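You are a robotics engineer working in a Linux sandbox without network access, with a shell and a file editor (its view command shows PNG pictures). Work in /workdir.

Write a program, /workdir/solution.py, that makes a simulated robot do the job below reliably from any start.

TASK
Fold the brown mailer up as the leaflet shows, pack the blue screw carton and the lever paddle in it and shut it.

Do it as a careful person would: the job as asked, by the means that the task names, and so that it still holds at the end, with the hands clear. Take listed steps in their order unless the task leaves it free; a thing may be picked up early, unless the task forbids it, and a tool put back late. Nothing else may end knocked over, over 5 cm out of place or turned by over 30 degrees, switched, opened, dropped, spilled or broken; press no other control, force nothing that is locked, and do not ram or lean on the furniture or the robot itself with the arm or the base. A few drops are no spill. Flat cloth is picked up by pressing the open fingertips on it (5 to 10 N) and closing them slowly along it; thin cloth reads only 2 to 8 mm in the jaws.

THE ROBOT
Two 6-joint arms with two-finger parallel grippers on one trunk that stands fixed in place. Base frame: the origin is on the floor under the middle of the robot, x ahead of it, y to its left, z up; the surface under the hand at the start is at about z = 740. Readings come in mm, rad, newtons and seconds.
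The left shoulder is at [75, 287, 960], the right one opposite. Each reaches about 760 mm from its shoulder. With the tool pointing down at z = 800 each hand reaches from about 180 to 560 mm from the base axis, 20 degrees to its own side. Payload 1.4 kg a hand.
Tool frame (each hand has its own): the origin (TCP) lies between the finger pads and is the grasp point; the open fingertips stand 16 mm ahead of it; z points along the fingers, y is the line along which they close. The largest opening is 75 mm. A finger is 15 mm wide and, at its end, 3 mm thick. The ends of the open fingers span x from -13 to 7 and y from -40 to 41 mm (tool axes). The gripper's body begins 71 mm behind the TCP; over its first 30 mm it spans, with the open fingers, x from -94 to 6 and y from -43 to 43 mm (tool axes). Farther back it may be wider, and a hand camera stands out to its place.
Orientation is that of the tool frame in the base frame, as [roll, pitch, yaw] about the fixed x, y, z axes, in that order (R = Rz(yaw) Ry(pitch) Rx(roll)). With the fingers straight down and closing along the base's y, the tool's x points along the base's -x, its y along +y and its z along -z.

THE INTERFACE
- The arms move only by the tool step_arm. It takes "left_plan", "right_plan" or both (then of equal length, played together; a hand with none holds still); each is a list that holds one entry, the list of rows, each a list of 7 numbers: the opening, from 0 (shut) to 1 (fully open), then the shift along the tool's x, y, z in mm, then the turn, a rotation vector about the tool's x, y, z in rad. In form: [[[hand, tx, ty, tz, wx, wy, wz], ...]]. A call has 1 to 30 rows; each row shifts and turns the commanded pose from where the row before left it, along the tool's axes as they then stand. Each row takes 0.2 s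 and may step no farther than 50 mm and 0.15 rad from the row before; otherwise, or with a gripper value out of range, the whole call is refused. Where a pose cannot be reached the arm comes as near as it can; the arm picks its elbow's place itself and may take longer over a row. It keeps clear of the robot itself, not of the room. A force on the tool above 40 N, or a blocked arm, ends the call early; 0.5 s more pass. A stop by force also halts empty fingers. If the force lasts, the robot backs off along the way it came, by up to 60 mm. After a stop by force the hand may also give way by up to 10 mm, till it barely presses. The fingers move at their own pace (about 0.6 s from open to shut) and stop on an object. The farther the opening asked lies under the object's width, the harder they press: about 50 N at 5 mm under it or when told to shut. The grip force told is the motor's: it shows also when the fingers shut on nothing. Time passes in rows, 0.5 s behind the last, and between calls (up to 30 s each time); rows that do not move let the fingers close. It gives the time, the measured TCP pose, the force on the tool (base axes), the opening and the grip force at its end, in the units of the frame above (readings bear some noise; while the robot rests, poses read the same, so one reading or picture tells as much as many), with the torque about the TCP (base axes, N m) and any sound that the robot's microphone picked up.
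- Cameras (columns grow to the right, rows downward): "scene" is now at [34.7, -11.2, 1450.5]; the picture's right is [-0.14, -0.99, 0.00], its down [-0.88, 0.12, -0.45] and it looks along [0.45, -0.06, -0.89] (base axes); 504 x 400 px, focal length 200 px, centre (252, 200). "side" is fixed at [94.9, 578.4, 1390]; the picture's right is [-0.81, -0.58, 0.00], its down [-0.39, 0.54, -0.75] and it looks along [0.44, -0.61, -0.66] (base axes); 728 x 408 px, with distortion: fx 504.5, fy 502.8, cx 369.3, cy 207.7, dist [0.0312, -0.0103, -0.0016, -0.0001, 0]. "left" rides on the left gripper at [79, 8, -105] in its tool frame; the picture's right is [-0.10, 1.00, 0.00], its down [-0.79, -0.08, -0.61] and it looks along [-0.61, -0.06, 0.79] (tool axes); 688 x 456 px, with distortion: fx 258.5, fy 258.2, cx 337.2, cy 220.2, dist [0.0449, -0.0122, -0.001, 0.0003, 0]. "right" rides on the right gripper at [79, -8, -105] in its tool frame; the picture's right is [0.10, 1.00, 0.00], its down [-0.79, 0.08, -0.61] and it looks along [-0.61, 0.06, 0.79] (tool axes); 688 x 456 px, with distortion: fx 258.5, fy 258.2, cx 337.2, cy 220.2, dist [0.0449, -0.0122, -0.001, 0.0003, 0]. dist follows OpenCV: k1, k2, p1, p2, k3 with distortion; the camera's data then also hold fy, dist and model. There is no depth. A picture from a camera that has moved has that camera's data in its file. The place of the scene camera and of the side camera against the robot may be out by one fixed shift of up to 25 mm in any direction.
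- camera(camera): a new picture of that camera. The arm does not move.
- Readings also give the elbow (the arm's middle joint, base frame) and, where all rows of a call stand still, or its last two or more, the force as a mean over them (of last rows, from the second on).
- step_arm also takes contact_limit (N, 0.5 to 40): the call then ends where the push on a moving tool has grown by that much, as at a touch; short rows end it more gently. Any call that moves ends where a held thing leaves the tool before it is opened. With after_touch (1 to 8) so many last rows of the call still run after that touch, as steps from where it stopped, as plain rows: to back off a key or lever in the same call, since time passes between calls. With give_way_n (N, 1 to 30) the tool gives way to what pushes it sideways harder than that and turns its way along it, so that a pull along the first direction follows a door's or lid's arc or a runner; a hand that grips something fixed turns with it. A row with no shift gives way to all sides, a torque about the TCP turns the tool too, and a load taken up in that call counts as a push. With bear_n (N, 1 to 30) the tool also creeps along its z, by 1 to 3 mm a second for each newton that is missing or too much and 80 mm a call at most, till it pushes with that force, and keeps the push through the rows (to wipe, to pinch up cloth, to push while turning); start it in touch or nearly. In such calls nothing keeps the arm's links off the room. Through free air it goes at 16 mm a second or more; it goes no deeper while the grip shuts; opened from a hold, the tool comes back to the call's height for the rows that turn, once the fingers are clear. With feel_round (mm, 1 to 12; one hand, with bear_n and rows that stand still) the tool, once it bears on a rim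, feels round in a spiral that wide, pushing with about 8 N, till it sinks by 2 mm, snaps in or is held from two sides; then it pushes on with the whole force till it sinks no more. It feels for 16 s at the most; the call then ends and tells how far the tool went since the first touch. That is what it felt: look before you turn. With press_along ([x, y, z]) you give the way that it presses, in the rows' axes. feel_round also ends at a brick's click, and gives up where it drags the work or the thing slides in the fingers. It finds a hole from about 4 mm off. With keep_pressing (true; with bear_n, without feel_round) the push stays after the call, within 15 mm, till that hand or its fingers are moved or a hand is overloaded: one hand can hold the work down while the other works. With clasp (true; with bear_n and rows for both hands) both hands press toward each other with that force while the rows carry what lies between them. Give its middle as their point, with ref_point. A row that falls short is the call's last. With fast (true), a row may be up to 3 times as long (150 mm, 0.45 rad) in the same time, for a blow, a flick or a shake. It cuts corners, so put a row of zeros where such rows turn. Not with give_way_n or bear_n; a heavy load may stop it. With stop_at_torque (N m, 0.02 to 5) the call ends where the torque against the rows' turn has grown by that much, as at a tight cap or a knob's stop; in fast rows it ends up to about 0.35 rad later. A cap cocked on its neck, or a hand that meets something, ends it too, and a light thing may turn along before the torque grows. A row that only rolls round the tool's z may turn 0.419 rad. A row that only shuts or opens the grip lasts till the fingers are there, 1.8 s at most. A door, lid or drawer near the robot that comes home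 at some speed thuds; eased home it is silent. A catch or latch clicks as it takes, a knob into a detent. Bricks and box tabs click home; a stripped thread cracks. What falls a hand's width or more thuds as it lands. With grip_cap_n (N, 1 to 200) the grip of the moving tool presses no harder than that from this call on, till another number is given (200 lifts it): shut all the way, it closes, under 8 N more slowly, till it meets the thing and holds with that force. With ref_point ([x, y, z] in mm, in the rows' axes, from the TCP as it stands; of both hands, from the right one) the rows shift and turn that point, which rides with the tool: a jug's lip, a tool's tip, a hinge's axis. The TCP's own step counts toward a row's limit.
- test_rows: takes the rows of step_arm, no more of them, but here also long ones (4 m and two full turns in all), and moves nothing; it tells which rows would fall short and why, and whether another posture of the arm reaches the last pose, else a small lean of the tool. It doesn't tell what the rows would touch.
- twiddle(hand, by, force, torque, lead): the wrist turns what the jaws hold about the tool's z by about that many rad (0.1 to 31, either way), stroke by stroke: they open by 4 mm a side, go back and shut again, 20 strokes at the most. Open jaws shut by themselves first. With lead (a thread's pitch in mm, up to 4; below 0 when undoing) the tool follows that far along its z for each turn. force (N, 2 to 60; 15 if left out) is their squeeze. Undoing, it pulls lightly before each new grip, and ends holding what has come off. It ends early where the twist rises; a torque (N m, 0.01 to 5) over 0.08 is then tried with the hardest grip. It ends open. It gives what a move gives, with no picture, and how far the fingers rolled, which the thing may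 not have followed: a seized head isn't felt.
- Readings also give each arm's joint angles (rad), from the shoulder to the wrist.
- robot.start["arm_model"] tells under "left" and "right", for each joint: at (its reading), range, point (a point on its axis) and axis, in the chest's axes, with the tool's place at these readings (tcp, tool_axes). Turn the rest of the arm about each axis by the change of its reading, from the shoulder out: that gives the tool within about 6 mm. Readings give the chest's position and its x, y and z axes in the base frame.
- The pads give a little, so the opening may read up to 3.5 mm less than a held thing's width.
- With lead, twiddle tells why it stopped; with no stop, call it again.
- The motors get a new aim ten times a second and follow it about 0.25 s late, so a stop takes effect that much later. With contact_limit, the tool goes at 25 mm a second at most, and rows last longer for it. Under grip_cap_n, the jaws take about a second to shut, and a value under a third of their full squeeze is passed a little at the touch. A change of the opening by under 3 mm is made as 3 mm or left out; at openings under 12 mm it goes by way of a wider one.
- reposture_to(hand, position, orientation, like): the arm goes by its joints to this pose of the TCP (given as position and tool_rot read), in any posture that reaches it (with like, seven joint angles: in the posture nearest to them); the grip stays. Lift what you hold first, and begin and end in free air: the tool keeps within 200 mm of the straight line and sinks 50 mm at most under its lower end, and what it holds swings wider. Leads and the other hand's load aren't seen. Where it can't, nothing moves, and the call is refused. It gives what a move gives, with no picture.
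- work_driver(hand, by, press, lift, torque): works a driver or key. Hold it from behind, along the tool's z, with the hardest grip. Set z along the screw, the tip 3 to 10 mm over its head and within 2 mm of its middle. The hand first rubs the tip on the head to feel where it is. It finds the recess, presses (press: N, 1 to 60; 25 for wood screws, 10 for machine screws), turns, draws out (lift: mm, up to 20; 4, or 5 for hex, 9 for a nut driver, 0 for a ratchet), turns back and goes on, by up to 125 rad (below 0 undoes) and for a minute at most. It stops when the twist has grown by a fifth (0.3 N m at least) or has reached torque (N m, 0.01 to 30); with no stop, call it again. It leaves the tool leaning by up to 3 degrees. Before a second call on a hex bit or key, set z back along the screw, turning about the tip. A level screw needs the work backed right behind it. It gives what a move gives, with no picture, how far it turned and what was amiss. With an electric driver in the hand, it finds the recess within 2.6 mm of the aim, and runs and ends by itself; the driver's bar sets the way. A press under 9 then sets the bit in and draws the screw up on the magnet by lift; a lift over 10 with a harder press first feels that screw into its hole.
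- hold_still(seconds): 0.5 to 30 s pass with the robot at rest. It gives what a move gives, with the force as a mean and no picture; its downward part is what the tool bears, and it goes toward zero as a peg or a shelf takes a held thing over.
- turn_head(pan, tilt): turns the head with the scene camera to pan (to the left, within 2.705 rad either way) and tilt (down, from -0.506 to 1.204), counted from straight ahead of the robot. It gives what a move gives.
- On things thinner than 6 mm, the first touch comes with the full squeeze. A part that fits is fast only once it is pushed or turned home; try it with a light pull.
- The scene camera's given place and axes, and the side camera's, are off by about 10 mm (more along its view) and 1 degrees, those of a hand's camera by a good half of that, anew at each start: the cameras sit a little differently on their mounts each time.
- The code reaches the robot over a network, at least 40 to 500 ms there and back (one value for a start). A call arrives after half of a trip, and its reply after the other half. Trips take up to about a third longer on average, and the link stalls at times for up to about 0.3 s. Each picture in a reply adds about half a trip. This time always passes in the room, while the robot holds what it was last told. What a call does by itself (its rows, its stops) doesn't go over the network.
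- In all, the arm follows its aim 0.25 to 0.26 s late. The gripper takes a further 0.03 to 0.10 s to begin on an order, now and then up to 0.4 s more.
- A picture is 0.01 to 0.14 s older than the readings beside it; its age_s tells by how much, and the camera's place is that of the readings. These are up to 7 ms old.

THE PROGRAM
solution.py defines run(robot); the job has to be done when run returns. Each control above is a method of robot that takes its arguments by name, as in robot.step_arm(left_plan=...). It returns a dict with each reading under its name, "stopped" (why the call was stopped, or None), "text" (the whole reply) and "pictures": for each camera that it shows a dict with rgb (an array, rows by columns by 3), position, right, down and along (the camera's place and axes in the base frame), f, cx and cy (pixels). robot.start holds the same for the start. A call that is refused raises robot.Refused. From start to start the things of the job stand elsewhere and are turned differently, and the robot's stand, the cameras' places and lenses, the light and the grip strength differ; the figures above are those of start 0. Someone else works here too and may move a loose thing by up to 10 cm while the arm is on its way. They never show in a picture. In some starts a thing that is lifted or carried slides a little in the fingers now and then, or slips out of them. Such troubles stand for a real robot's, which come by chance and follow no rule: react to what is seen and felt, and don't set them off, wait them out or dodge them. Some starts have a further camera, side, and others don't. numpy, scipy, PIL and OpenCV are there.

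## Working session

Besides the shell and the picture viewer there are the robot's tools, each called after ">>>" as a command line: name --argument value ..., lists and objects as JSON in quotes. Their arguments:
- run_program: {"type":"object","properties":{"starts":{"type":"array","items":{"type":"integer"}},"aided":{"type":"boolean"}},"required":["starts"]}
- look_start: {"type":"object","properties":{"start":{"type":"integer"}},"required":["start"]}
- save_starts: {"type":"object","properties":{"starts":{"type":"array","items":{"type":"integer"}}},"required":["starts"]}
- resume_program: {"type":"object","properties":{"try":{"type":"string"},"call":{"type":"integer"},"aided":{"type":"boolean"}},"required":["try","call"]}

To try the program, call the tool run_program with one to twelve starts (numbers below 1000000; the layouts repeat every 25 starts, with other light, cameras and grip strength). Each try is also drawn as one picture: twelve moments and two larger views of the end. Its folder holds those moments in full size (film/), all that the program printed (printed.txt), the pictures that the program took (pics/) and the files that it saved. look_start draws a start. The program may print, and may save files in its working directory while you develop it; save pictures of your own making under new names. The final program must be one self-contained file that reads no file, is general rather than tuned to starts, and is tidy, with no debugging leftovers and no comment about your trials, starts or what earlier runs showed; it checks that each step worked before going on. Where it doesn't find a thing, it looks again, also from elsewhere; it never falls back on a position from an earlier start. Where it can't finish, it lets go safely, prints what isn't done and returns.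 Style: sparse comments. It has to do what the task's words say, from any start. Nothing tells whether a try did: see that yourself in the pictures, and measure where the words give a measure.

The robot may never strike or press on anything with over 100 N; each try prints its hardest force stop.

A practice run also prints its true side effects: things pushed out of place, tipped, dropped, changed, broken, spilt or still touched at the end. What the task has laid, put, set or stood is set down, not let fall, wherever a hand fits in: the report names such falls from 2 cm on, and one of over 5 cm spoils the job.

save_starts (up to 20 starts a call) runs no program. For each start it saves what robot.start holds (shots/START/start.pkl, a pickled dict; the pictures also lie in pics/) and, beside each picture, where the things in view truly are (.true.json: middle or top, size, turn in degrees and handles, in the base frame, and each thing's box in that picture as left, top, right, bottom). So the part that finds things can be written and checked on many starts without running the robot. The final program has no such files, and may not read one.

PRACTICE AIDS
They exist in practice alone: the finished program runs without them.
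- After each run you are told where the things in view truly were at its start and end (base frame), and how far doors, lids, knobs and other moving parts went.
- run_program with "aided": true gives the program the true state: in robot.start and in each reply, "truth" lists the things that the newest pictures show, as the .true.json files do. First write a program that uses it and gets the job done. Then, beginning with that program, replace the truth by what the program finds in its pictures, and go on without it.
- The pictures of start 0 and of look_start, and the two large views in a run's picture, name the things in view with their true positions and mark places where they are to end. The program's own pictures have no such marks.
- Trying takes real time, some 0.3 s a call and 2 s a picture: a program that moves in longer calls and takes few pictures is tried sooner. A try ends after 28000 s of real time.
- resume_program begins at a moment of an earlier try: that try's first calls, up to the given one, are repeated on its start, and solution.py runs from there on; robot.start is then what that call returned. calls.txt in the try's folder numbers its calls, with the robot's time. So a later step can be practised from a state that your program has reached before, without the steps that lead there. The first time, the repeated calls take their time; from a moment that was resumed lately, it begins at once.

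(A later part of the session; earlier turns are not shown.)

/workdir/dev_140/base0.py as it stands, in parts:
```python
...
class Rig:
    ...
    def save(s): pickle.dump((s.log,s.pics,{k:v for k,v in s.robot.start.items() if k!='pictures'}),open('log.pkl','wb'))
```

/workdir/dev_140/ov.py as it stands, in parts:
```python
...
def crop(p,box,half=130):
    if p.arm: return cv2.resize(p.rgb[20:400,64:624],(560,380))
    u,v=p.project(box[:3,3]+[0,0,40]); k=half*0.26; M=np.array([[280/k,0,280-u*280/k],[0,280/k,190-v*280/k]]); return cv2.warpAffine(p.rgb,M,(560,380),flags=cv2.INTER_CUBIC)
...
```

View /workdir/v/both.jpg

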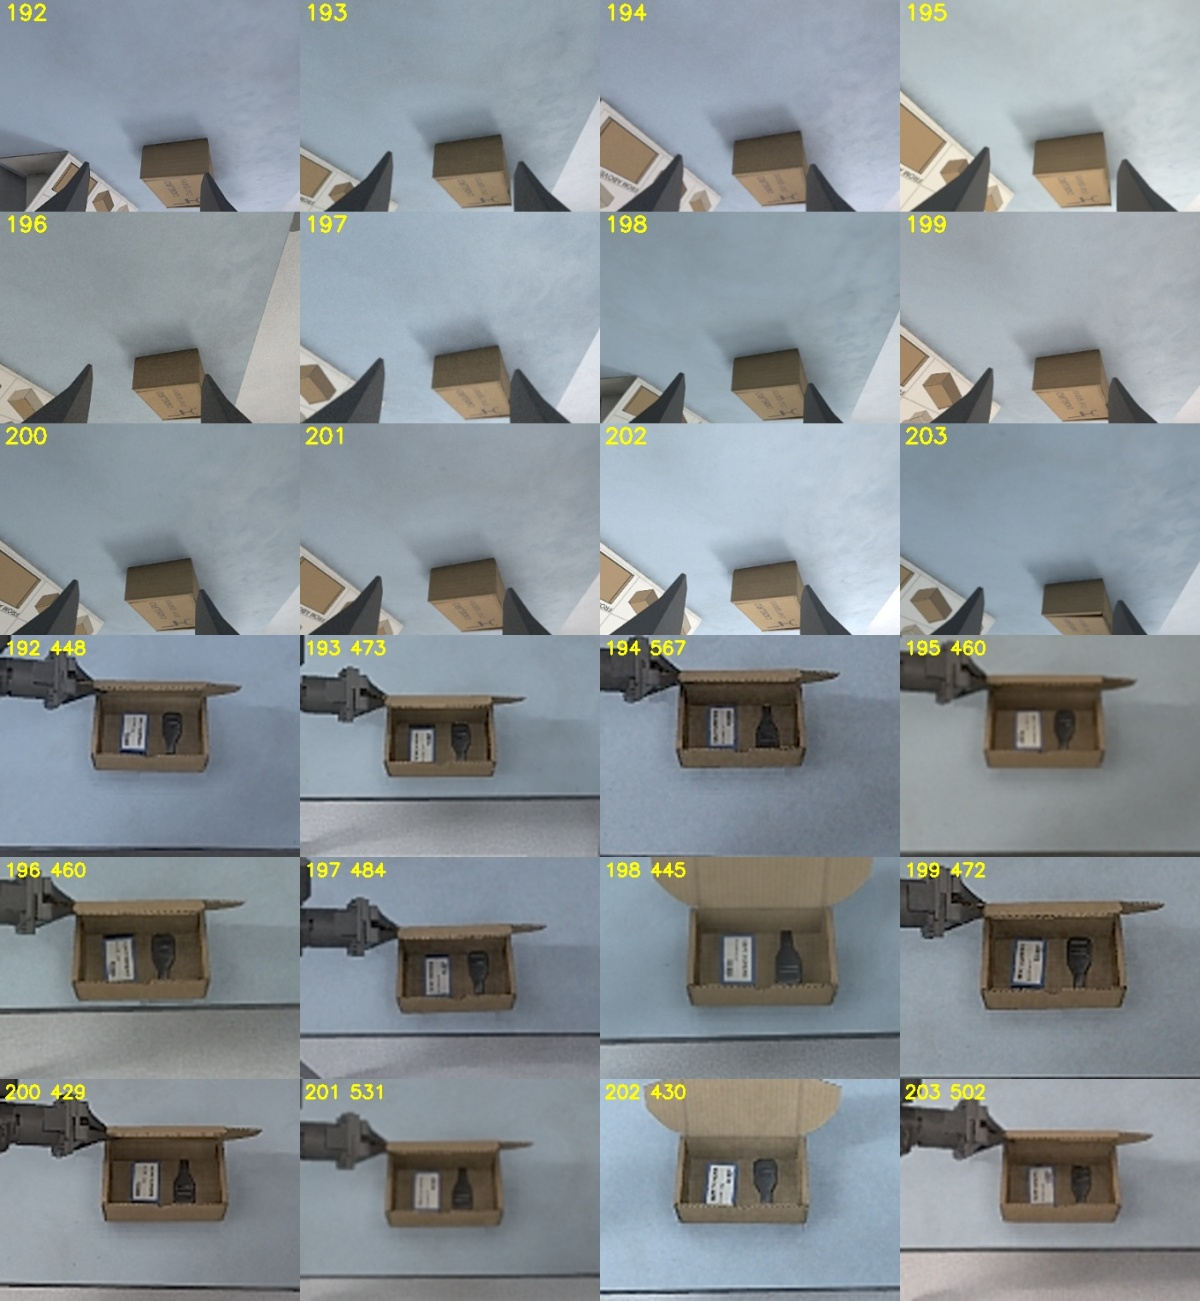

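```bash
cd /workdir && ls runs/146_start203 runs/146_start203/pics | tail -30 && cat runs/146_start203/printed.txt | tail -30 && tail -40 runs/146_start203/calls.txt
```

```text
522_scene.json
522_scene.png
524_scene.json
524_scene.png
526_scene.json
526_scene.png
528_scene.json
528_scene.png
530_scene.json
530_scene.png
538_scene.json
538_scene.png
543_scene.json
543_scene.png
545_scene.json
545_scene.png
547_scene.json
547_scene.png
549_scene.json
549_scene.png
551_scene.json
551_scene.png
557_scene.json
557_scene.png
559_scene.json
559_scene.png
579_scene.json
579_scene.png
580_right.json
580_right.png
The mailer is folded, packed and shut.
505 886.6 s step_arm
506 886.6 s camera
507 888.7 s step_arm
508 888.8 s camera
509 891.0 s step_arm
510 891.1 s camera
511 893.3 s step_arm
512 893.4 s camera
513 895.1 s step_arm
514 895.2 s camera
515 898.1 s step_arm
516 899.8 s step_arm
517 901.6 s step_arm
518 903.6 s step_arm
519 907.2 s step_arm
520 907.3 s camera
521 910.8 s step_arm
522 910.8 s camera
523 915.0 s step_arm
524 916.5 s step_arm
525 917.6 s step_arm
526 919.4 s step_arm
527 921.4 s step_arm
528 922.2 s reposture_to
529 923.1 s step_arm
530 925.5 s step_arm
531 927.5 s step_arm
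532 929.5 s step_arm
533 935.2 s step_arm
534 936.8 s step_arm
535 938.6 s step_arm
536 940.2 s step_arm
537 942.0 s step_arm
538 943.1 s step_arm
539 944.3 s step_arm
540 946.3 s step_arm
541 949.3 s step_arm
542 949.3 s camera
543 949.4 s camera
544 954.0 s step_arm
```

```bash
cd /workdir && cat dev/p5_job.py
```

```text
# ---------------------------------------------------------------- front and back walls

class Walls(Hands):
    lifts = 0

    def turned(self, side):
        """Where the mailer lies while its long walls are folded: the lid toward that side."""
        return flat(max(384, self.edge + 62), -80 * side, -90 + 85 * side)

    def square(self):
        """Where the mailer lies for the rest of the job: the lid away from the robot."""
        return flat(max(396, self.edge + 70), 0, -90)

    def lid_side(self):
        return 1 if wrap(yaw_of(self.box) + 90) > 0 else -1

    def front_forks(self, pitches):
        return [(arm, Fork(arm, self.hinge("front", along), way, pitch))
                for pitch in pitches for along in (-28, 28, -60, 60) for arm in self.arms for way in (1, -1)]

    def lifters(self):
        """The hands and forks that can lift the front wall where it lies."""
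        for arm, fork in self.front_forks((0, 8, 16)):
            poses = raised(fork(-5, 3, 0, 75), 95), fork(-12, 3, -3, 60), fork(5, 3, 46, 75), fork(-12, 3, 46, 20)
            if fork.force > 24 and all(arm.reaches(T, 32) for T in poses) and arm.strength(fork(0, 3, 42, 62)) > 18:
                yield arm, fork

    def strokes(self, goals):
        """Ways to push the blank by its edge, best first: the fingertip's track and where the blank ends."""
        found, limit = [], max(self.edge + 430, apply(self.box, EDGE_POINTS)[:, 0].max() + 3)
        items = np.array([place[:3, 3] for place in self.places.values()])
        for x, y, way, s, skew in ((*edge, s, skew) for edge in PUSH_EDGES for s in (1, -1) for skew in (-25, 0, 25)):
            point, inward = np.array([s * x, y, 0]), about(UP, way)[0] * [s, -1, 0]
            force, lever = about(UP, skew) @ inward, point - BALANCE
            spin = np.cross(lever, force) / GYRATION ** 2
            scale = 10 / np.linalg.norm(force + np.cross(spin, lever))
            step = pose(BALANCE) @ pose(force * scale, turn(spin * scale)) @ pose(-BALANCE)
            box, track = self.box, [apply(self.box, point - d * inward) for d in (17, 10, 3)]
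            for _ in range(16):
                box = box @ step
                outline = apply(box, EDGE_POINTS[::3])
                track = track + [apply(box, point - 3 * inward)]
                if outline[:, 0].max() > limit or np.linalg.norm(outline[:, None] - items, axis=-1).min() < 50:
                    break
                if min(spot[0] for spot in track) > self.edge + 30 and apply(box, BALANCE)[0] > self.edge + 60:
                    found.append((min(moved(box, goal) + 80 * gap(box, goal)[1] for goal in goals), track, box))
        return [stroke[1:] for stroke in sorted(found, key=lambda stroke: stroke[0])]

    def shove(self, goals):
        """Slides the flat blank toward one of the goals with a fingertip on the table behind its edge."""
        for track, box in self.strokes(goals):
            arm, way = self.arm_at(np.sign(track[0][1] + track[-1][1])), unit(track[-1] - track[0])
            tries = (pose(R=about(UP, arm.bearing(track[0])) @ facing(0, lean)) for lean in (0, 10, 20, 30))
            T = next((T for T in tries if T[:3, 2] @ way < 0.15 and all(
                arm.reaches(pose(spot) @ T) for spot in (track[0] + 70 * UP, track[-1], track[-1] + 70 * UP))), None)
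            if T is not None:
                break
        else:
            raise Failed("no hand can move the mailer")
        path = [pose(spot - 3 * UP) @ T for spot in track]
        note('shove', arm.name, apply(inv(self.box), track[2]), track[0], track[-1], T[:3, 2], '->', box[:2, 3], wrap(yaw_of(box) + 90))
        self.travel({arm: raised(path[0], 70)}, grips={arm: [0]})
        if self.observe() < 6:
            self.move({arm: raised(path[0], 10)}, step=18, free=False, exact=2)
            self.follow({arm: [raised(path[0], h) for h in (7, 4, 1, 0)]}, push={arm: [down(f) for f in (0, 2, 5, 8)]})
            push = 7 * way - 7 * UP
            for k in range(0, len(path) + 3, 4):
                self.follow({arm: (path + path[-1:] * 3)[k:k + 4]}, push={arm: push}, rest=2)
                dbg(f'shoved {push}', arm, None)
                push = push + np.clip(0.15 * (arm.goal - arm.tip())[:3, 3], -3, 3) * [1, 1, 0]
            self.box = box
        self.rise(arm)
        self.park(arm)
        self.observe()

    def draw_near(self):
        """Moves the blank until a hand can lift its front wall."""
        s, turned = self.lid_side(), abs(wrap(yaw_of(self.box) + 90))
        if not any(self.lifters()):
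            self.shove([flat(max(390, self.edge + 75), y * s, -90 + s * np.clip(turned, *span))
                        for y, span in ((90, (55, 80)), (-55, (100, 125)))])
        return any(self.lifters())

    def stand_front(self):
        """Lifts the front wall far enough to serve as a handle."""
        angle = self.angles.get("front", 0)
        if angle < HANDLE and self.draw_near():
            self.slack.add("front")
            choices = list(self.lifters())
            self.lifts += 1
            self.lift(*choices[(self.lifts - 1) % len(choices)], 64.9, (32, 42, 40, 38) if angle < 15 else (42, 38))
            self.park()
            self.angles["front"] = 38
            self.observe({"front": 25})
        return self.angles.get("front", 0) >= HANDLE

    def astride_front(self, fork, width):
        """Where jaws of this width have the leaning front wall between them."""
        rest = np.radians(min(self.angles["front"], 90))
        depth = min(65 * np.sin(rest) - 12, 36)
        angle = max(rest, np.arctan2(depth, width - CARD))
        z, play = 20 * np.sin(rest) + 45 * np.sin(angle) - depth, width - CARD - depth / np.tan(angle)
        return fork(z / np.tan(angle) - CARD / 2 - min(0.6 * play, 20), z, 0, width)

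    def take_front(self, arm, fork):
        """Closes the jaws round the front wall and follows it up as they stand it upright."""
        widths, start = np.r_[67:20:-8, 20:2:-4], self.astride_front(fork, 75)
        over_lid = [arm.above(start, h) for h in (250, 170) if "lid" in self.slack]
        self.travel({arm: over_lid + [raised(start, 75)]}, grips={arm: [1]}, grip_cap_n=200)
        self.move({arm: start}, step=18, free=False)
        dbg('astride', arm, fork.frame)
        self.follow({arm: [self.astride_front(fork, w) for w in widths]}, grips={arm: widths / 75}, grip_cap_n=40, rest=0)
        self.pinch(arm, 40, "front wall")
        self.angles["front"] = max(self.angles["front"], 44)

    def bring(self, goal):
        """Slides the mailer toward goal by its front wall, as far as one grip allows."""
        if not self.stand_front():
            return False
        angle = np.radians(max(self.angles["front"], 44))
        recoil = pose([0, 11 / np.tan(angle) + 28 * np.cos(angle), 0])
        count = 2 + int(max(gap(self.box, goal)[0] / 22, gap(self.box, goal)[1] / 0.09))
        way = [between(self.box, goal @ inv(recoil), k / count) for k in range(count + 1)]
        best = (0,)
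        for arm, fork in self.front_forks((20, 8, 30)):
            grip = inv(self.box) @ fork(-CARD / 2, 33, 0, CARD)
            if best[0] <= count and all(arm.reaches(raised(self.astride_front(fork, 75), h)) for h in (0, 75)):
                reach = next((k for k, B in enumerate(way) if not arm.reaches(raised(B @ grip, 56))), count + 1)
                best = max(best, (reach, arm, fork), key=lambda c: c[0])
        if best[0] < 2:
            raise Failed("no hand can move the mailer")
        reach, arm, fork = best
        note('bring', arm.name, reach, count + 1, fork.pitch, fork.way)
        self.take_front(arm, fork)
        grip = inv(self.box) @ fork(-CARD / 2, apply(inv(fork.frame), arm.tip()[:3, 3])[2], 0, CARD)
        self.follow({arm: [raised(B @ grip, 3) for B in way[:reach]] + [way[reach - 1] @ grip]}, rest=2)
        dbg('brought', arm, None)
        self.box = way[reach - 1] @ recoil
        self.let_go(arm, 0.7, 80)
        self.park(arm)
        self.observe({"front": 15})
        return moved(self.box, goal) < 25

    def turn_sideways(self):
        return self.bring(self.turned(self.lid_side()))

    def turn_square(self):
        return self.bring(self.square())

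    def lift_tuck(self):
        s = self.lid_side()
        arm = self.arm_at(s)
        self.slack.add("tuck")
        self.lift(arm, Fork(arm, self.hinge("tuck", -20 * s), -s), 58.4, (35, 38))
        self.angles["tuck"] = 25
        return True

    def raise_back(self):
        """A finger goes in under the tuck flap, swings lid and back wall over and flattens the wall on the floor."""
        s = self.lid_side()
        arm, holder = self.arm_at(s), self.arm_at(-s)
        self.hold(holder, self.slant([-10 * s, -20, 4], 0, 24, -90 * s))
        self.observe()

        def finger(y, z, lean):
            return self.slant([-10 * s, y, z], 180, lean, -90 * s)

        crease, low, steep = self.hinge("back"), finger(0, 0, 55)[:3, :3], finger(0, 0, 48)[:3, :3]
        self.travel({arm: finger(315, 75, 55)}, grips={arm: [0]})
        self.move({arm: finger(305, 6, 55)}, step=15, free=False)
        self.move({arm: finger(270, 5, 55)}, step=8, free=False)
        self.slack |= {"back", "lid", ("back ear", 1), ("back ear", -1)}
        self.sweep(arm, crease, [(10 * s, *station) for station in BACK_RISE], low, 3)
        dbg('up', arm, crease)
        self.sweep(arm, crease, [(10 * s, *station) for station in BACK_OVER], [low] + [steep] * 3, 4.8, step=8)
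        self.flatten(arm, crease)
        self.sweep(arm, crease, [(10 * s, 150, 55), (10 * s, 60, 55)], steep, 0)
        self.release(holder, 90)
        self.move({arm: [finger(200, 50, 48), arm.above(finger(240, 0, 20), 230)]}, step=35)
        self.park()
        self.angles.update({"back": 80, "lid": -28, ("back ear", 1): -34, ("back ear", -1): -34})
        self.observe({"back": 25, "lid": 20, "tuck": 15, ("back ear", 1): 15, ("back ear", -1): 15})
        return self.angles["back"] > 72

    def raise_front(self):
        s = self.lid_side()
        arm, holder = self.arm_at(-s), self.arm_at(s)
        spot, start = self.at(-55 * s, 22, 4, -90 * s, 10), self.slant([40 * s, -135, 35], 0, 52, -90 * s)
        self.travel({holder: [holder.above(spot, h) for h in (250, 170, 100)]})
        self.hold(holder, spot)
        self.travel({arm: raised(start, 70)}, grips={arm: [0]})
        self.move({arm: start}, step=20)
        crease, orient = self.hinge("front"), start[:3, :3]
        self.slack |= {("front ear", 1), ("front ear", -1)}
        self.sweep(arm, crease, [(40 * s, 24, 78), (40 * s, 36, 58), (40 * s, 100, 56)], orient, 3.5)
        self.sweep(arm, crease, [(40 * s, 100, 56), (40 * s, 150, 56)], orient, 4.5)
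        self.flatten(arm, crease)
        self.sweep(arm, crease, [(40 * s, 160, 56), (40 * s, 75, 58), (40 * s, 60, 90)], orient, 0)
        self.release(holder, 90)
        self.move({holder: holder.above(spot, 250)})
        self.park()
        self.angles.update({"front": 85, ("front ear", 1): -34, ("front ear", -1): -34})
        self.observe({"front": 20, "back": 8, "lid": 8, ("front ear", 1): 15, ("front ear", -1): 15})
        return self.angles["front"] > 74


# Where the blank's right half can be pushed: a point on its edge and the way into the card.
PUSH_EDGES = [(200, 52.5, -90), (200, -52.5, 90), (227.5, 0, 180), (141, -86, 180), (141, 86, 180), (50, -121.4, 90), (108, -118, 90),
              (138, 187, 180), (116, 211.5, -109), (77, 256, 180), (35, 289.5, -90)]
BALANCE, GYRATION = np.array([0, 57, 0]), 145
HANDLE = 26  # degrees from which the jaws get round the front wall


# The finger's way round the back wall's crease: angle and radius. It eases off before it slides inward, or the lid would buckle.
BACK_RISE = [(1, 213), (8, 205), (20, 200), (35, 196), (55, 192), (75, 188), (100, 183), (77, 180), (74, 120), (77, 58), (100, 50)]
BACK_OVER = [(100, 50), (125, 55), (140, 55), (165, 55)]


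# ---------------------------------------------------------------- ears and side walls

class Sides(Walls):
    leverage = 1.08  # by how much the fingertip's way round a side wall's crease is widened

    def steady(self, arm):
        """One hand pins the floor on its own side, clear of walls and lid."""
        s = -arm.side
        T = self.slant([s * 30, -19, 4], s * 60, 28, s * 22)
        self.travel({arm: [raised(arm.goal, max(0, TABLE + 110 - arm.goal[2, 3])), raised(T, 110)]}, grips={arm: [0]})
        self.hold(arm, T)

    def fold_ear(self, arm, s):
        """Swings a back ear flat against its wall; s is 1 on the right."""
        x, z = np.array([s, 0, 0]), np.array([0, -1, 0])
        crease = self.box @ pose([s * 90, HALF_DEPTH, CARD / 2], about([1, 0, 0], -BACK_SAG) @ np.c_[x, np.cross(z, x), z])
        for k, (retreat, path) in enumerate(EAR_PATHS):
            stations = [(s * height, angle, radius) for height, angle, radius, *_ in path]
            poses = [arm.eased(pose(apply(crease, about([0, -1, 0], angle) @ [radius, along, 0]),
                                    self.slant([0, 0, 0], s * azimuth, lean, s * heading)[:3, :3]))
                     for (along, angle, radius), (*_, azimuth, lean, heading) in zip(stations, path)]
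            turns = [T[:3, :3] for T in poses]
            outside = pose(poses[0][:3, 3] + self.box[:3, :3] @ [s * 50, 0, 0], turns[0])
            if k == 0:
                self.travel({arm: arm.above(outside, 85)}, grips={arm: [0]})
            self.move({arm: [arm.above(outside, 40), poses[0]]}, step=22 if k else 11)
            dbg('start', arm, crease)
            self.sweep(arm, crease, stations, turns, 0.8, step=9, rest=2)
            dbg('end', arm, crease)
            if retreat:
                back = [(along, angle, radius + 6) for along, angle, radius in stations[:-retreat - 1:-1]]
                self.sweep(arm, crease, back, turns[:-retreat - 1:-1], 0, step=20, rest=0)
            self.follow({arm: [arm.tip() @ pose([0, 0, -d]) for d in (12, 35, 65)]}, rest=0)
        dbg('back', arm, crease)

    def turn_ear(self, arm, s):
        """Takes a front ear between the nearly shut jaws, turns it in beyond square and leaves it square."""
        def fork(angle, radius, pitch, aside=0, height=41, sag=6):
            wall = self.box @ pose([s * 90, -HALF_DEPTH, CARD / 2], about([1, 0, 0], sag) @ about(UP, 90 - s * (90 - angle)))
            return wall @ pose([radius, s * aside, height], facing(0, pitch))

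        start = fork(12, 24, -16, -24, sag=2)
        self.travel({arm: raised(start, 55)}, grips={arm: [0.72]})
        self.move({arm: start}, step=18, free=False, exact=3)
        dbg('start', arm, None)
        path = [fork(12, r, -16, aside, sag=3) for r, aside in ((27, -21), (30, -17), (33, -12), (35, -7), (36, -4))]
        self.follow({arm: path}, grips={arm: [0.6, 0.45, 0.3, 0.16, 0.06]}, rest=2)
        dbg('caught', arm, None)
        pitch = lambda angle: np.interp(angle, (12, 60, 110, 158), (-16, 4, 18, 24))
< truncated lines 270-603 >
...self.pick(item, place, PLAIN)
            slot = min((pose([item.slot, 13, CARD], about(UP, a)) @ grip for a in (90, -90)),
                       key=lambda G: gap(self.box @ G, self.at(0, 0, 0))[1])

            def beside(distance, height):
                return self.box @ pose([-arm.side * distance, -10, height], slot[:3, :3])

            # The hand turns well away from the standing lid.
            outward = max(0, 330 - arm.side * (arm.goal[1, 3] - self.box[1, 3]))
            self.carry(arm, [arm.near(pose([0, arm.side * outward, 18]) @ arm.goal), beside(320, 28)])
            self.observe()
            self.put(arm, self.box @ slot, [beside(200, 28), beside(200, 90), raised(self.box @ slot, 85)])
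            self.park(arm)
            self.observe()
        return self.filled() > least

    def filled(self):
        """How much of the mailer's floor is covered by something other than card (mm²)."""
        x, y = self.box[:2, 3]
        view = TopView(self.scene(), TABLE + 18, (x - 100, x + 100), (y - 100, y + 100), 2)
        inside = np.all(np.abs(apply(inv(self.box), view.points)[..., :2]) < (76, 48), -1)
        area = 4 * (inside & (view.tone < -0.25)).sum()
        note('filled', area)
        return area


PLAIN = [(0, pitch, roll) for pitch in (30, 20) for roll in (0, 6, 12)]
SLANTED = [(0, 8, 12), (15, 32, 12), (0, 0, 0), (0, -14, 0), (0, -25, 0), (0, -34, 0), (20, -30, 0)]


# ---------------------------------------------------------------- the lid

class Job(Packer):
    def wing_fork(self, arm, along, pitch):
        s = -arm.side
        return Fork(arm, self.hinge(("wing", s), s * along), s, pitch)

    def take_lid(self, arm):
        """Pinches the lid and its flat wing from the side, which stands the lid upright."""
        self.angles["lid"] = 0
        fork = self.wing_fork(arm, -28, -20)
        self.travel({arm: arm.near(fork(76, 16, -90, 75, along=10))}, grips={arm: [1]}, grip_cap_n=200)
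        self.move({arm: fork(-17, 16, -90, 75)}, step=18, exact=2.5)
        dbg('astride', arm, fork.frame)
        widths = (66, 57, 48, 39, 30, 21, 12)
        self.follow({arm: [fork(-17, min(16, w / 2), -90, w) for w in widths]}, grips={arm: [w / 75 for w in widths]}, rest=0)
        self.pinch(arm, 30, "lid")
        self.slide(arm, self.square())
        arm.grasp = inv(self.lid()) @ arm.tip()

    def lid(self, angle=None):
        return self.box @ folded(self.angles if angle is None else {"back": 90, "lid": angle})["lid"]

    def swing_lid(self, arms, angle, weight=8):
        """Turns the lid to this angle by the hands that hold it."""
        steps = np.linspace(self.angles["lid"], angle, 3 + int(abs(angle - self.angles["lid"]) / 6))[1:]
        self.follow({arm: [self.lid(a) @ arm.grasp for a in steps] for arm in arms}, push={arm: down(weight) for arm in arms}, rest=2)
        self.angles = {**self.angles, "lid": angle}
        dbg('swung', arms[0], None)

    def fold_flap(self, arm, crease, start, end, stiffness, wing=None):
        """One finger pushes a flap of the lid round its crease, while the other passes behind the lid."""
        def station(angle, radius, width=56, push=1.0):
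            c, s = np.cos(np.radians(angle)), np.sin(np.radians(angle))
            force = push * np.clip(20 + angle, 0, 29 + 0.4 * angle) * stiffness / radius
            return radius * c, radius * s, np.interp(angle, (0, 100), (-78, -90)), width, crease.pitch, 0, -s * force, c * force

        angle, radius, push = start - 26, 47, 1.0
        first = station(angle, radius, push=0)
        outside = crease(first[0] + 34, *first[1:4])
        self.travel({arm: [arm.near(outside @ pose([0, 0, -30])), outside]}, grips={arm: [56 / 75]}, grip_cap_n=200)
        self.move({arm: crease(*first[:4])}, step=18, exact=2.5)
        for _ in range(9):
            goal = min(angle + 34, end)
            self.trace([crease], [station(angle, radius, push=push), station(goal, np.interp(goal, (0, 120), (46, 36)), push=push)], step=9)
            if wing:  # the mailer twists under the push
                self.angles[wing], local = goal, inv(self.box) @ crease.frame
                self.observe({wing: 15})
                crease.frame = self.box @ local
            u, _, z = apply(inv(crease.frame), arm.tip()[:3, 3]) + [0, 0, 28]
            before, angle, radius = angle, np.degrees(np.arctan2(z, u)), np.hypot(u, z)
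            dbg(f'arc {angle:.0f} {radius:.0f} {push:.1f}', arm, crease.frame)
            push += 0.4 * (angle < before + 16)
            if goal == end and angle > end - 12:
                return station(angle, radius)
        raise Failed("a flap of the lid does not fold")

    def fold_tuck(self, arm):
        crease = Fork(arm, self.hinge("tuck", -25), 1, 20)
        self.fold_flap(arm, crease, 22, 118, 2.5)
        self.leave_flap(arm, crease, 56)

    def fold_wing(self, arm, along):
        """Folds this hand's wing well in and keeps it between the jaws, against the lid."""
        crease = self.wing_fork(arm, along, -17)
        self.flatten_wings([crease], self.fold_flap(arm, crease, 0, 118, 1.7, ("wing", -arm.side)))

    def flatten_wings(self, forks, *stations):
        self.trace(forks, [*stations, (-21, 28, -90, 31, -17, 0, -1.5, -1), (-24, 16, -90, 18, -17, 0, -1, 0),
                           (-24, 7, -90, 9, -17, 0, 0, 0)], step=8)
        for fork in forks:
            self.pinch(fork.arm, 22, "folded wing", 3.3, 12)
            fork.arm.grasp = inv(self.lid()) @ fork.arm.goal
            self.angles["wing", -fork.arm.side] = 172

    def leave_wing(self, arm, width=30):
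        self.leave_flap(arm, self.wing_fork(arm, 0, -17), width)
        self.angles["wing", -arm.side] = WING_REST

    def take_wings(self):
        """Takes the lid again by both folded wings at once, so that the two pushes cancel."""
        self.angles.update({("wing", 1): WING_REST, ("wing", -1): WING_REST})
        self.observe({"lid": 15, "tuck": 10})
        forks, start = [self.wing_fork(arm, 4, -17) for arm in self.arms], (50, 27, -90, 50, -17, 0, 0, 0)
        self.travel({fork.arm: [fork.arm.near(fork(u, *start[1:6])) for u in (90, 50)] for fork in forks},
                    grips={arm: [50 / 75] for arm in self.arms}, grip_cap_n=200)
        dbg('beside', self.left, forks[0].frame)
        self.flatten_wings(forks, start, (0, 27, -90, 50, -17, 0, -1, 0), (-14, 28, -90, 44, -17, 0, -2.5, -0.5))
        self.bear(self.left, 8)
        self.leave_wing(self.right)
        self.park(self.right)

    def ridge(self, arm, elevation):
        return Fork(arm, self.lid(90 - elevation) @ CREASES["tuck"][0] @ pose([0, -30, 0]), 1, 15)

    def far_place(self):
        """As far off as the right hand reaches over the lid: nearer, the left wrist could not follow the lid down."""
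        over = inv(self.box) @ self.ridge(self.right, 47)(*RIDGE[0][:6])
        near_enough = (x for x in range(475, 440, -3) if self.right.solve(flat(x + 3, -6, -88) @ over, self.right.links())[1] < 5)
        return flat(next(near_enough, 440), 0, -93)

    def shut_lid(self, arm, holder):
        """Leads the tuck flap in behind the front wall and presses the lid home."""
        crease = self.ridge(arm, 47)
        T = crease(*RIDGE[0][:6])
        beside = arm.eased(self.slant([150, 0, 200], 70, 45, 90))
        self.travel({arm: [arm.near(arm.goal @ pose([0, 0, -30])), beside, arm.near(T @ pose([0, 0, -35]))]},
                    grips={arm: [RIDGE[0][3] / 75]}, grip_cap_n=200)
        self.move({arm: T}, step=15, exact=2)
        dbg('astride', arm, crease.frame)
        self.trace([crease], RIDGE[:3], step=8)
        dbg('ridge', arm, crease.frame)
        self.trace([crease], RIDGE[2:], step=8, rest=2)
        dbg('ridge', arm, crease.frame)
        elevations = [e for e in range(44, 24, -3) if holder.reaches(self.lid(90 - e) @ holder.grasp)] or [47]
        forks = [self.ridge(arm, e) for e in elevations]
        self.follow({arm: [fork(*RIDGE[-1][:6]) for fork in forks], holder: [self.lid(90 - e) @ holder.grasp for e in elevations]},
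                    push={arm: [-4 * fork.frame[:3, 0] - 1.5 * UP for fork in forks], holder: -4 * UP})
        self.angles["lid"] = 90 - elevations[-1]
        dbg(f'lowered {elevations[-1]}', holder, None)
        self.leave_wing(holder, 17)
        self.travel({holder: [holder.near(holder.goal @ pose([0, 0, -30])), self.parked(holder)]})
        dbg('holder gone', arm, None)
        self.follow({arm: [self.ridge(arm, e)(*RIDGE[-1][:6]) for e in range(elevations[-1] - 2, 17, -3)]}, push={arm: down(2.5)})
        dbg('entered', arm, None)
        T = arm.tip()
        finger = np.array([0, np.sign(T[:3, 1] @ self.box[:3, 1]), 0])
        spot, upright = apply(T, finger * arm.opening / 2), self.at(0, 0, 0, 90, 15, -6)

        def on_finger(rows):
            path, pushes = [], []
            for place, width, share, weight in rows:
                R = between(T, upright, share)[:3, :3]
                force = -weight * (UP + 0.3 * (place[2] > TABLE + 72) * self.box[:3, 1])
                path.append(pose(place - R @ finger * width / 2, R))
                pushes.append(np.r_[force, np.cross(R @ finger * width / 2, force)])
            self.follow({arm: path}, push={arm: pushes}, grips={arm: [row[1] / 75 for row in rows]})
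            dbg(f'on finger {np.round(apply(inv(self.box), apply(arm.tip(), finger * arm.opening / 2)))} {np.round(apply(inv(self.box), place))}', arm, None)

        on_finger([(spot, w, share, 3.5) for w, share in ((38, 0.12), (41, 0.27), (44, 0.42), (47, 0.56))])
        on_finger([(spot, w, share, 3.5) for w, share in ((52, 0.7), (58, 0.85), (64, 1), (70, 1))])
        home = spot - 4 * self.box[:3, 1] + (TABLE + 70 - spot[2]) * UP
        on_finger([(spot + (home - spot) * t, 70, 1, 5 + 3 * t) for t in (0.25, 0.5, 0.75, 1)])
        for force in (10, 18):
            T = raised(arm.tip(), -2)
            self.follow({arm: [T]}, push={arm: np.r_[-force * UP, np.cross(T[:3, :3] @ finger * 35, -force * UP)]}, rest=2)
            dbg('press', arm, None)
        self.release(arm, 70)

    def leave_flap(self, arm, fork, width=30):
        arm.press, arm.grasp = 0, None
        T = arm.tip()
        self.follow({arm: [T] * 3}, grips={arm: [arm.grip, width / 75]}, grip_cap_n=200)
        self.follow({arm: [pose(T[:3, 3] + d * fork.frame[:3, 0], T[:3, :3]) for d in (6, 14, 24, 36, 50, 70)]})
        dbg('left', arm, fork.frame)

    def fold_lid_flaps(self):
        """Leaves the lid half shut in the left hand, with tuck flap and wings folded."""
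        left, right = self.arms
        again = self.angles.get(("wing", -1), 0) > 100
        if again:
            self.take_wings()
        else:
            self.take_lid(left)
        self.swing_lid([left], 25)
        left.press = 10
        self.observe()
        self.fold_tuck(right)
        self.move({right: right.eased(self.slant([170, 20, 200], 80, 45, 90))})
        self.angles["tuck"] = 65
        if not again:
            self.swing_lid([left], -4)
            self.bear(left, 14)
            self.observe()
            self.fold_wing(right, -18)
            self.bear(right, 14)
            self.leave_flap(left, self.wing_fork(left, -28, -20))
            self.observe()
            self.fold_wing(left, 4)
            self.leave_wing(right)
        self.slide(left, self.far_place())
        self.observe()
        self.swing_lid([left], 43, 6)
        self.observe()
        return True

    def lid_angle(self):
        """Measures the lid from the side, where a gap shows best."""
        arm = self.right
        self.travel({arm: [arm.above(arm.goal, 200), arm.eased(self.at(300, -30, 160, 70, 30))]}, grips={arm: [1]})
        self.observe({"lid": 12, "tuck": 10}, [arm])
        return self.angles["lid"]

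    def close(self):
        arm = self.right
        if self.angles["lid"] < 72:
            if self.left.opening > 12:
                self.fold_lid_flaps()
            self.shut_lid(arm, self.left)
            self.angles.update({"lid": 88, "tuck": 88})
        else:
            self.hold(arm, self.at(0, -30, 68, 0, 15), 20)
            self.release(arm, 70)
        shut = self.lid_angle() > 85.5
        self.park()
        return shut

    def let_all_go(self):
        with suppress(Failed):
            self.put_back()
        for arm in sorted(self.arms, key=lambda arm: arm.press):
            with suppress(Failed):
                if arm.grasp is not None:  # rising would drag the lid along
                    self.leave_flap(arm, self.wing_fork(arm, 0, -17))
                self.let_go(arm, min(1, arm.opening / 75 + 0.4), 110)
        for arm in self.arms:
            with suppress(Failed):
                self.park(arm)

    def ensure(self, what, step, *arguments):
        """Does a step again until it tells that it has worked."""
        for _ in range(5):
            mark(self, what)
            try:
                if step(*arguments):
                    return
            except Failed as error:
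                note('FAILED', what, error)
                print(f"Trouble while trying to {what}: {error}")
                self.let_all_go()
                if self.eye is not None:
                    with suppress(Failed):
                        self.observe(dict.fromkeys(self.slack, 15))
        raise Failed(f"could not {what}")

    def steps(self):
        """The job in its order: what each step is called, what does it, and with what."""
        items = (CARTON, PADDLE)
        make_room = [(f"move the {item.name} aside", self.clear_away, item) for item in items]
        make_room.append(("move the mailer within reach", self.draw_near))
        return [
            ("find the flat mailer", self.find_blank),
            ("calibrate the arms", self.calibrate),
            *make_room * 2,
            ("lift the front wall", self.stand_front),
            ("turn the mailer sideways", self.turn_sideways),
            ("lift the tuck flap", self.lift_tuck),
            ("raise the back wall", self.raise_back),
            ("raise the front wall", self.raise_front),
            ("turn the mailer square", self.turn_square),
            *((f"fold the {arm.name} ears", self.fold_ears, arm) for arm in self.arms),
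            ("roll the right side", self.close_right),
            ("roll the left side", self.close_left),
            *((f"pack the {item.name}", self.pack, item) for item in items),
            ("fold the wings and the tuck flap", self.fold_lid_flaps),
            ("shut the lid", self.close),
        ]


WING_REST = 103  # degrees that a wing springs back to once it has been folded flat

# The front fingertip's way round the tuck flap's crease, laid out like SCOOP; the other fingertip ends on the lid.
RIDGE = [(32, 33, -136, 60, 15, 0, 0, 0), (16, 42, -136, 64, 15, 0, -1, 0.5), (1, 42, -134, 61, 15, 0, -3, 0),
         (-12, 38, -129, 50, 15, 0, -4.5, -0.5), (-22, 31, -123, 38, 15, 0, -4.5, 0.5)]
```

View /workdir/runs/146_start203/pics/580_right.png

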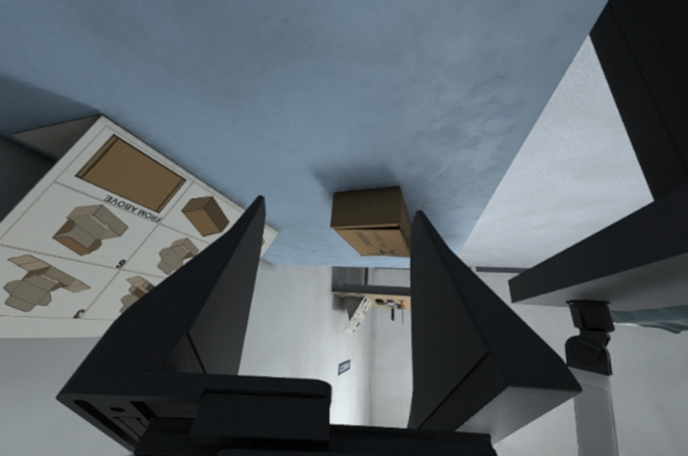

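```bash
cd /workdir && ls runs/146_start203 runs/146_start203/film; sed -n 268,440p dev/p5_job.py
```

```text
runs/146_start203:
calls.txt
film
film.png
pics
printed.txt
solution.py

runs/146_start203/film:
00_0s.png
01_131s.png
02_344s.png
03_504s.png
04_682s.png
05_754s.png
06_784s.png
07_830s.png
08_868s.png
09_891s.png
10_907s.png
11_954s.png
        dbg('caught', arm, None)
        pitch = lambda angle: np.interp(angle, (12, 60, 110, 158), (-16, 4, 18, 24))
        self.follow({arm: [fork(a, 36 + a / 27, pitch(a)) for a in np.linspace(12, 163, 21)]}, rest=2)
        dbg('turned', arm, None)
        self.follow({arm: [fork(a, 40, 22, sag=sag) for a, sag in zip(np.linspace(148, 96, 6), np.linspace(6, 0, 6))]})
        try:
            self.pinch(arm, 14, "front ear")
        except Failed:  # it may stand square beside the jaws
            self.rise(arm)
            self.right_wall(arm, -1, 6)
        self.follow({arm: [arm.tip()]}, grips={arm: [0.3]})
        self.rise(arm, height=70)

    def right_wall(self, arm, f, sag):
        """Takes the front or back wall by the ear on this hand's side and turns it upright."""
        s = -arm.side
        hinge = self.box @ pose([0, f * HALF_DEPTH, CARD / 2])
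        grip = inv(hinge) @ self.at(s * 90, f * 27, 33, 0, 24 + 6 * f)
        path = [hinge @ pose(R=about([1, 0, 0], -f * a)) @ grip for a in np.linspace(sag, -6, 3 + int(sag / 5))]
        self.travel({arm: raised(path[0], 55)}, grips={arm: [0.45]})
        self.move({arm: path[0]}, step=18, free=False)
        self.pinch(arm, 14, "ear")
        self.follow({arm: path[1:]}, push={arm: self.box[:3, :3] @ [0, -1.5 * f, -3]}, rest=2)
        dbg('righted', arm, None)

    def lift_side(self, arm):
        """Bends the side flap's end up, so that a finger gets under it."""
        s = -arm.side
        inner, enough = ("inner", s), 11
        for tops in ((28, 30), (30,), (30,), ()):
            if self.angles.get(inner, 0) > enough or self.angles.get(("outer", s), 0) > 25:
                return
            if not tops:
                raise Failed("the side flap stays flat")
            held = self.lift(arm, Fork(arm, self.hinge(inner, -30 * s), s, 14), 65.3, tops)
            self.slack.add(inner)
            self.angles[inner], enough = 12, 9 if held else 11
            self.observe({inner: 12})

    def lay_side(self, arm):
        """Presses the side flap's end down again where it stands too steep for a finger to lift the flap by it."""
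        s = -arm.side
        outer, rim, inner = (self.angles.get((name, s), 0) for name in ("outer", "rim", "inner"))
        if outer < 15 and rim + inner > 36:
            fork = Fork(arm, self.hinge(("outer", s)), s)
            start = fork(45, 48, 0, 0, 20)
            self.travel({arm: raised(start, 50)}, grips={arm: [0]})
            self.move({arm: [start, fork(98, 38, 0, 0, 20), fork(112, 16, 0, 0, 20), fork(114, 1, 0, 0, 20)]}, step=9, free=False)
            self.bear(arm, 8)
            self.release(arm, 85)

    def roll_side(self, arm):
        """Stands the outer wall up and turns the inner wall over it into the mailer."""
        s = -arm.side
        self.lay_side(arm)
        fork = Fork(arm, self.hinge(("outer", s)), s)
        scoop = [(u * self.leverage, z * self.leverage, *rest) for u, z, *rest in SCOOP]
        start = fork(*scoop[0][:6])
        self.travel({arm: raised(start, 85)}, grips={arm: [0]})
        self.move({arm: start}, step=15, free=False)
        half_rolled = {("outer", s): 60, ("rim", s): 45, ("inner", s): 70}
        self.angles.update(half_rolled)
        self.slack |= set(half_rolled)
        self.trace([fork], scoop)
        dbg('over', arm, fork.frame)
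        if apply(inv(fork.frame), arm.tip()[:3, 3])[0] > -5:  # a fingertip on the crease itself only shoves the mailer
            self.leverage = min(self.leverage + 0.08, 1.24)
            raise Failed("the side flap does not bend over")
        self.leverage = Sides.leverage
        self.trace([fork], scoop[-1:] + CURL, rest=2)
        dbg('in', arm, fork.frame)
        for load in RIM_LOADS:
            self.press_rim(arm, fork, *load)
        return fork

    def press_rim(self, arm, fork, weight, inward, tips, lean=None, **options):
        """Bears on the side wall's rim with the rail behind the fingers, while the fingertips push or roll outward."""
        T, outward = arm.tip(), fork.frame[:3, 0]
        R = (T if lean is None else fork(0, 0, lean, 0, 50))[:3, :3]
        T = pose(apply(T, RAIL) - R @ RAIL - 2.5 * UP + 0.2 * (tips - inward) * outward, R)
        force = -weight * UP - inward * outward
        self.follow({arm: [T]}, push={arm: np.r_[force + tips * outward, np.cross(R @ RAIL, force)]}, rest=2, **options)
        dbg(f'press {weight} {inward} {tips} {lean} lean {self.lean_of(arm, fork):.0f}', arm, fork.frame)

    def lean_of(self, arm, fork):
        u, _, z = fork.frame[:3, :3].T @ arm.tip()[:3, 2]
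        return np.degrees(np.arctan2(u, -z))

    def latch(self, arm, fork):
        """The jaws draw the tabs over their slots and slacken, and the rim is pressed down until the tabs click."""
        s, clicks = -arm.side, self.clicks
        for _ in range(8):
            u, _, z = apply(inv(fork.frame), arm.tip()[:3, 3])
            wide, lean = max(arm.opening, 26), self.lean_of(arm, fork)
            self.trace([fork], [(u - wide / 2, z - wide / 2 * np.sin(np.radians(lean)), lean, wide, 49, 33, 0, -8),
                                (u - wide / 2, max(z + 5, 21), 0, wide, 47, 33, 0, 0), (-10, max(z + 3, 19), 0, 14, 46, 31, 0, 0)],
                       step=6, grip_cap_n=200)
            self.pinch(arm, 200, "side wall", 4, 20)
            for load in LATCH_LOADS:
                if self.clicks == clicks:
                    self.press_rim(arm, fork, *load, grip_cap_n=2)
            if self.clicks > clicks:
                for lean in (None, 0):  # with the fingertips off the floor, the rail presses the rim level
                    self.press_rim(arm, fork, *LATCH_LOADS[-1], lean, grip_cap_n=2)
                fixed = {"back": 90, "front": 89, ("back ear", s): 90, ("front ear", s): 90,
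                         ("outer", s): 89.6, ("rim", s): 89, ("inner", s): 90}
                self.angles.update(fixed)
                self.slack -= set(fixed)
                return
        raise Failed("the tabs do not click home")

    def slide(self, arm, place):
        """Slides the mailer to this place by the part that the hand holds."""
        if moved(self.box, place) > 10:
            goal = place @ inv(self.box) @ arm.goal
            self.move({arm: [raised(arm.goal, 2), raised(goal, 2), goal]}, step=8, free=False, rest=2)
            self.box = place
            dbg('slid', arm, None)

    def clamp_side(self, arm):
        """Takes the finished side wall between the jaws and holds the mailer down by it."""
        s = -arm.side
        T = self.at(s * 89.5, 0, 30, 0, 24)
        self.travel({arm: [raised(arm.goal, max(0, TABLE + 100 - arm.goal[2, 3])), raised(T, 70)]}, grips={arm: [0.5]}, grip_cap_n=200)
        self.move({arm: T}, step=18, free=False)
        self.pinch(arm, 25, "side wall", 4, 18)
        self.slide(arm, self.square())
        self.bear(arm, 16)

    def fold_ears(self, arm):
        s, holder = -arm.side, self.arm_at(-arm.side)
        back, front = ("back ear", s), ("front ear", s)
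        self.steady(holder)
        self.observe({"back": 8, "lid": 8})
        if self.angles[back] < 50:
            self.fold_ear(arm, s)
            self.angles[back] = 70
            self.observe({"back": 12, back: 35})
        if self.angles[front] < 50:
            self.turn_ear(arm, s)
            self.angles[front] = 82
        self.release(holder, 110)
        self.park()
        self.observe({"back": 12, "lid": 8, back: 20})
        return self.angles[back] > 50

    def close_right(self):
        arm, holder = self.right, self.left
        fresh = ("outer", 1) not in self.angles
        if fresh:
            self.steady(holder)
            self.lift_side(arm)
            self.release(holder, 110)
        self.right_wall(holder, 1, np.clip(90 - self.angles["back"], 4, 40))
        self.jaws({holder: 0}, grip_cap_n=30)
        self.bear(holder, 16)
        self.angles["back"] = 90
        self.observe({"back": 8})
        if fresh:
            self.right_wall(arm, -1, 6)
            self.let_go(arm)
            self.observe()
        fork = self.roll_side(arm)
        self.unhand(holder, 0.25)  # a back wall that leans in keeps the rim up
        self.latch(arm, fork)
        tucked = pose(self.box[:3, :3] @ [22, 0, 3]) @ holder.goal  # an ear that stands out jams its side wall
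        self.move({holder: tucked}, step=8, free=False)
        dbg('ear in', holder, None)
        self.rise(holder, 90)
        self.let_go(arm, 0.55, 90)
        self.observe()
        return True
```

```bash
cd /workdir && python - <<'E'
from PIL import Image
r='runs/146_start203/'
a=Image.open(r+'pics/580_right.png').crop((310,170,430,270)).resize((720,600),Image.LANCZOS).rotate(180)
import glob
print([Image.open(f).size for f in sorted(glob.glob(r+'film/*'))][:2], Image.open(r+'film.png').size)
b=Image.open(r+'film/11_954s.png')
print(b.size)
s=Image.new('RGB',(720+800,600))
s.paste(a,(0,0)); s.paste(b.resize((800,int(800*b.size[1]/b.size[0]))),(720,0))
s.save('v/a.jpg',quality=88)
E
```

```text
[(640, 400), (640, 400)] (1280, 1000)
(640, 400)
```

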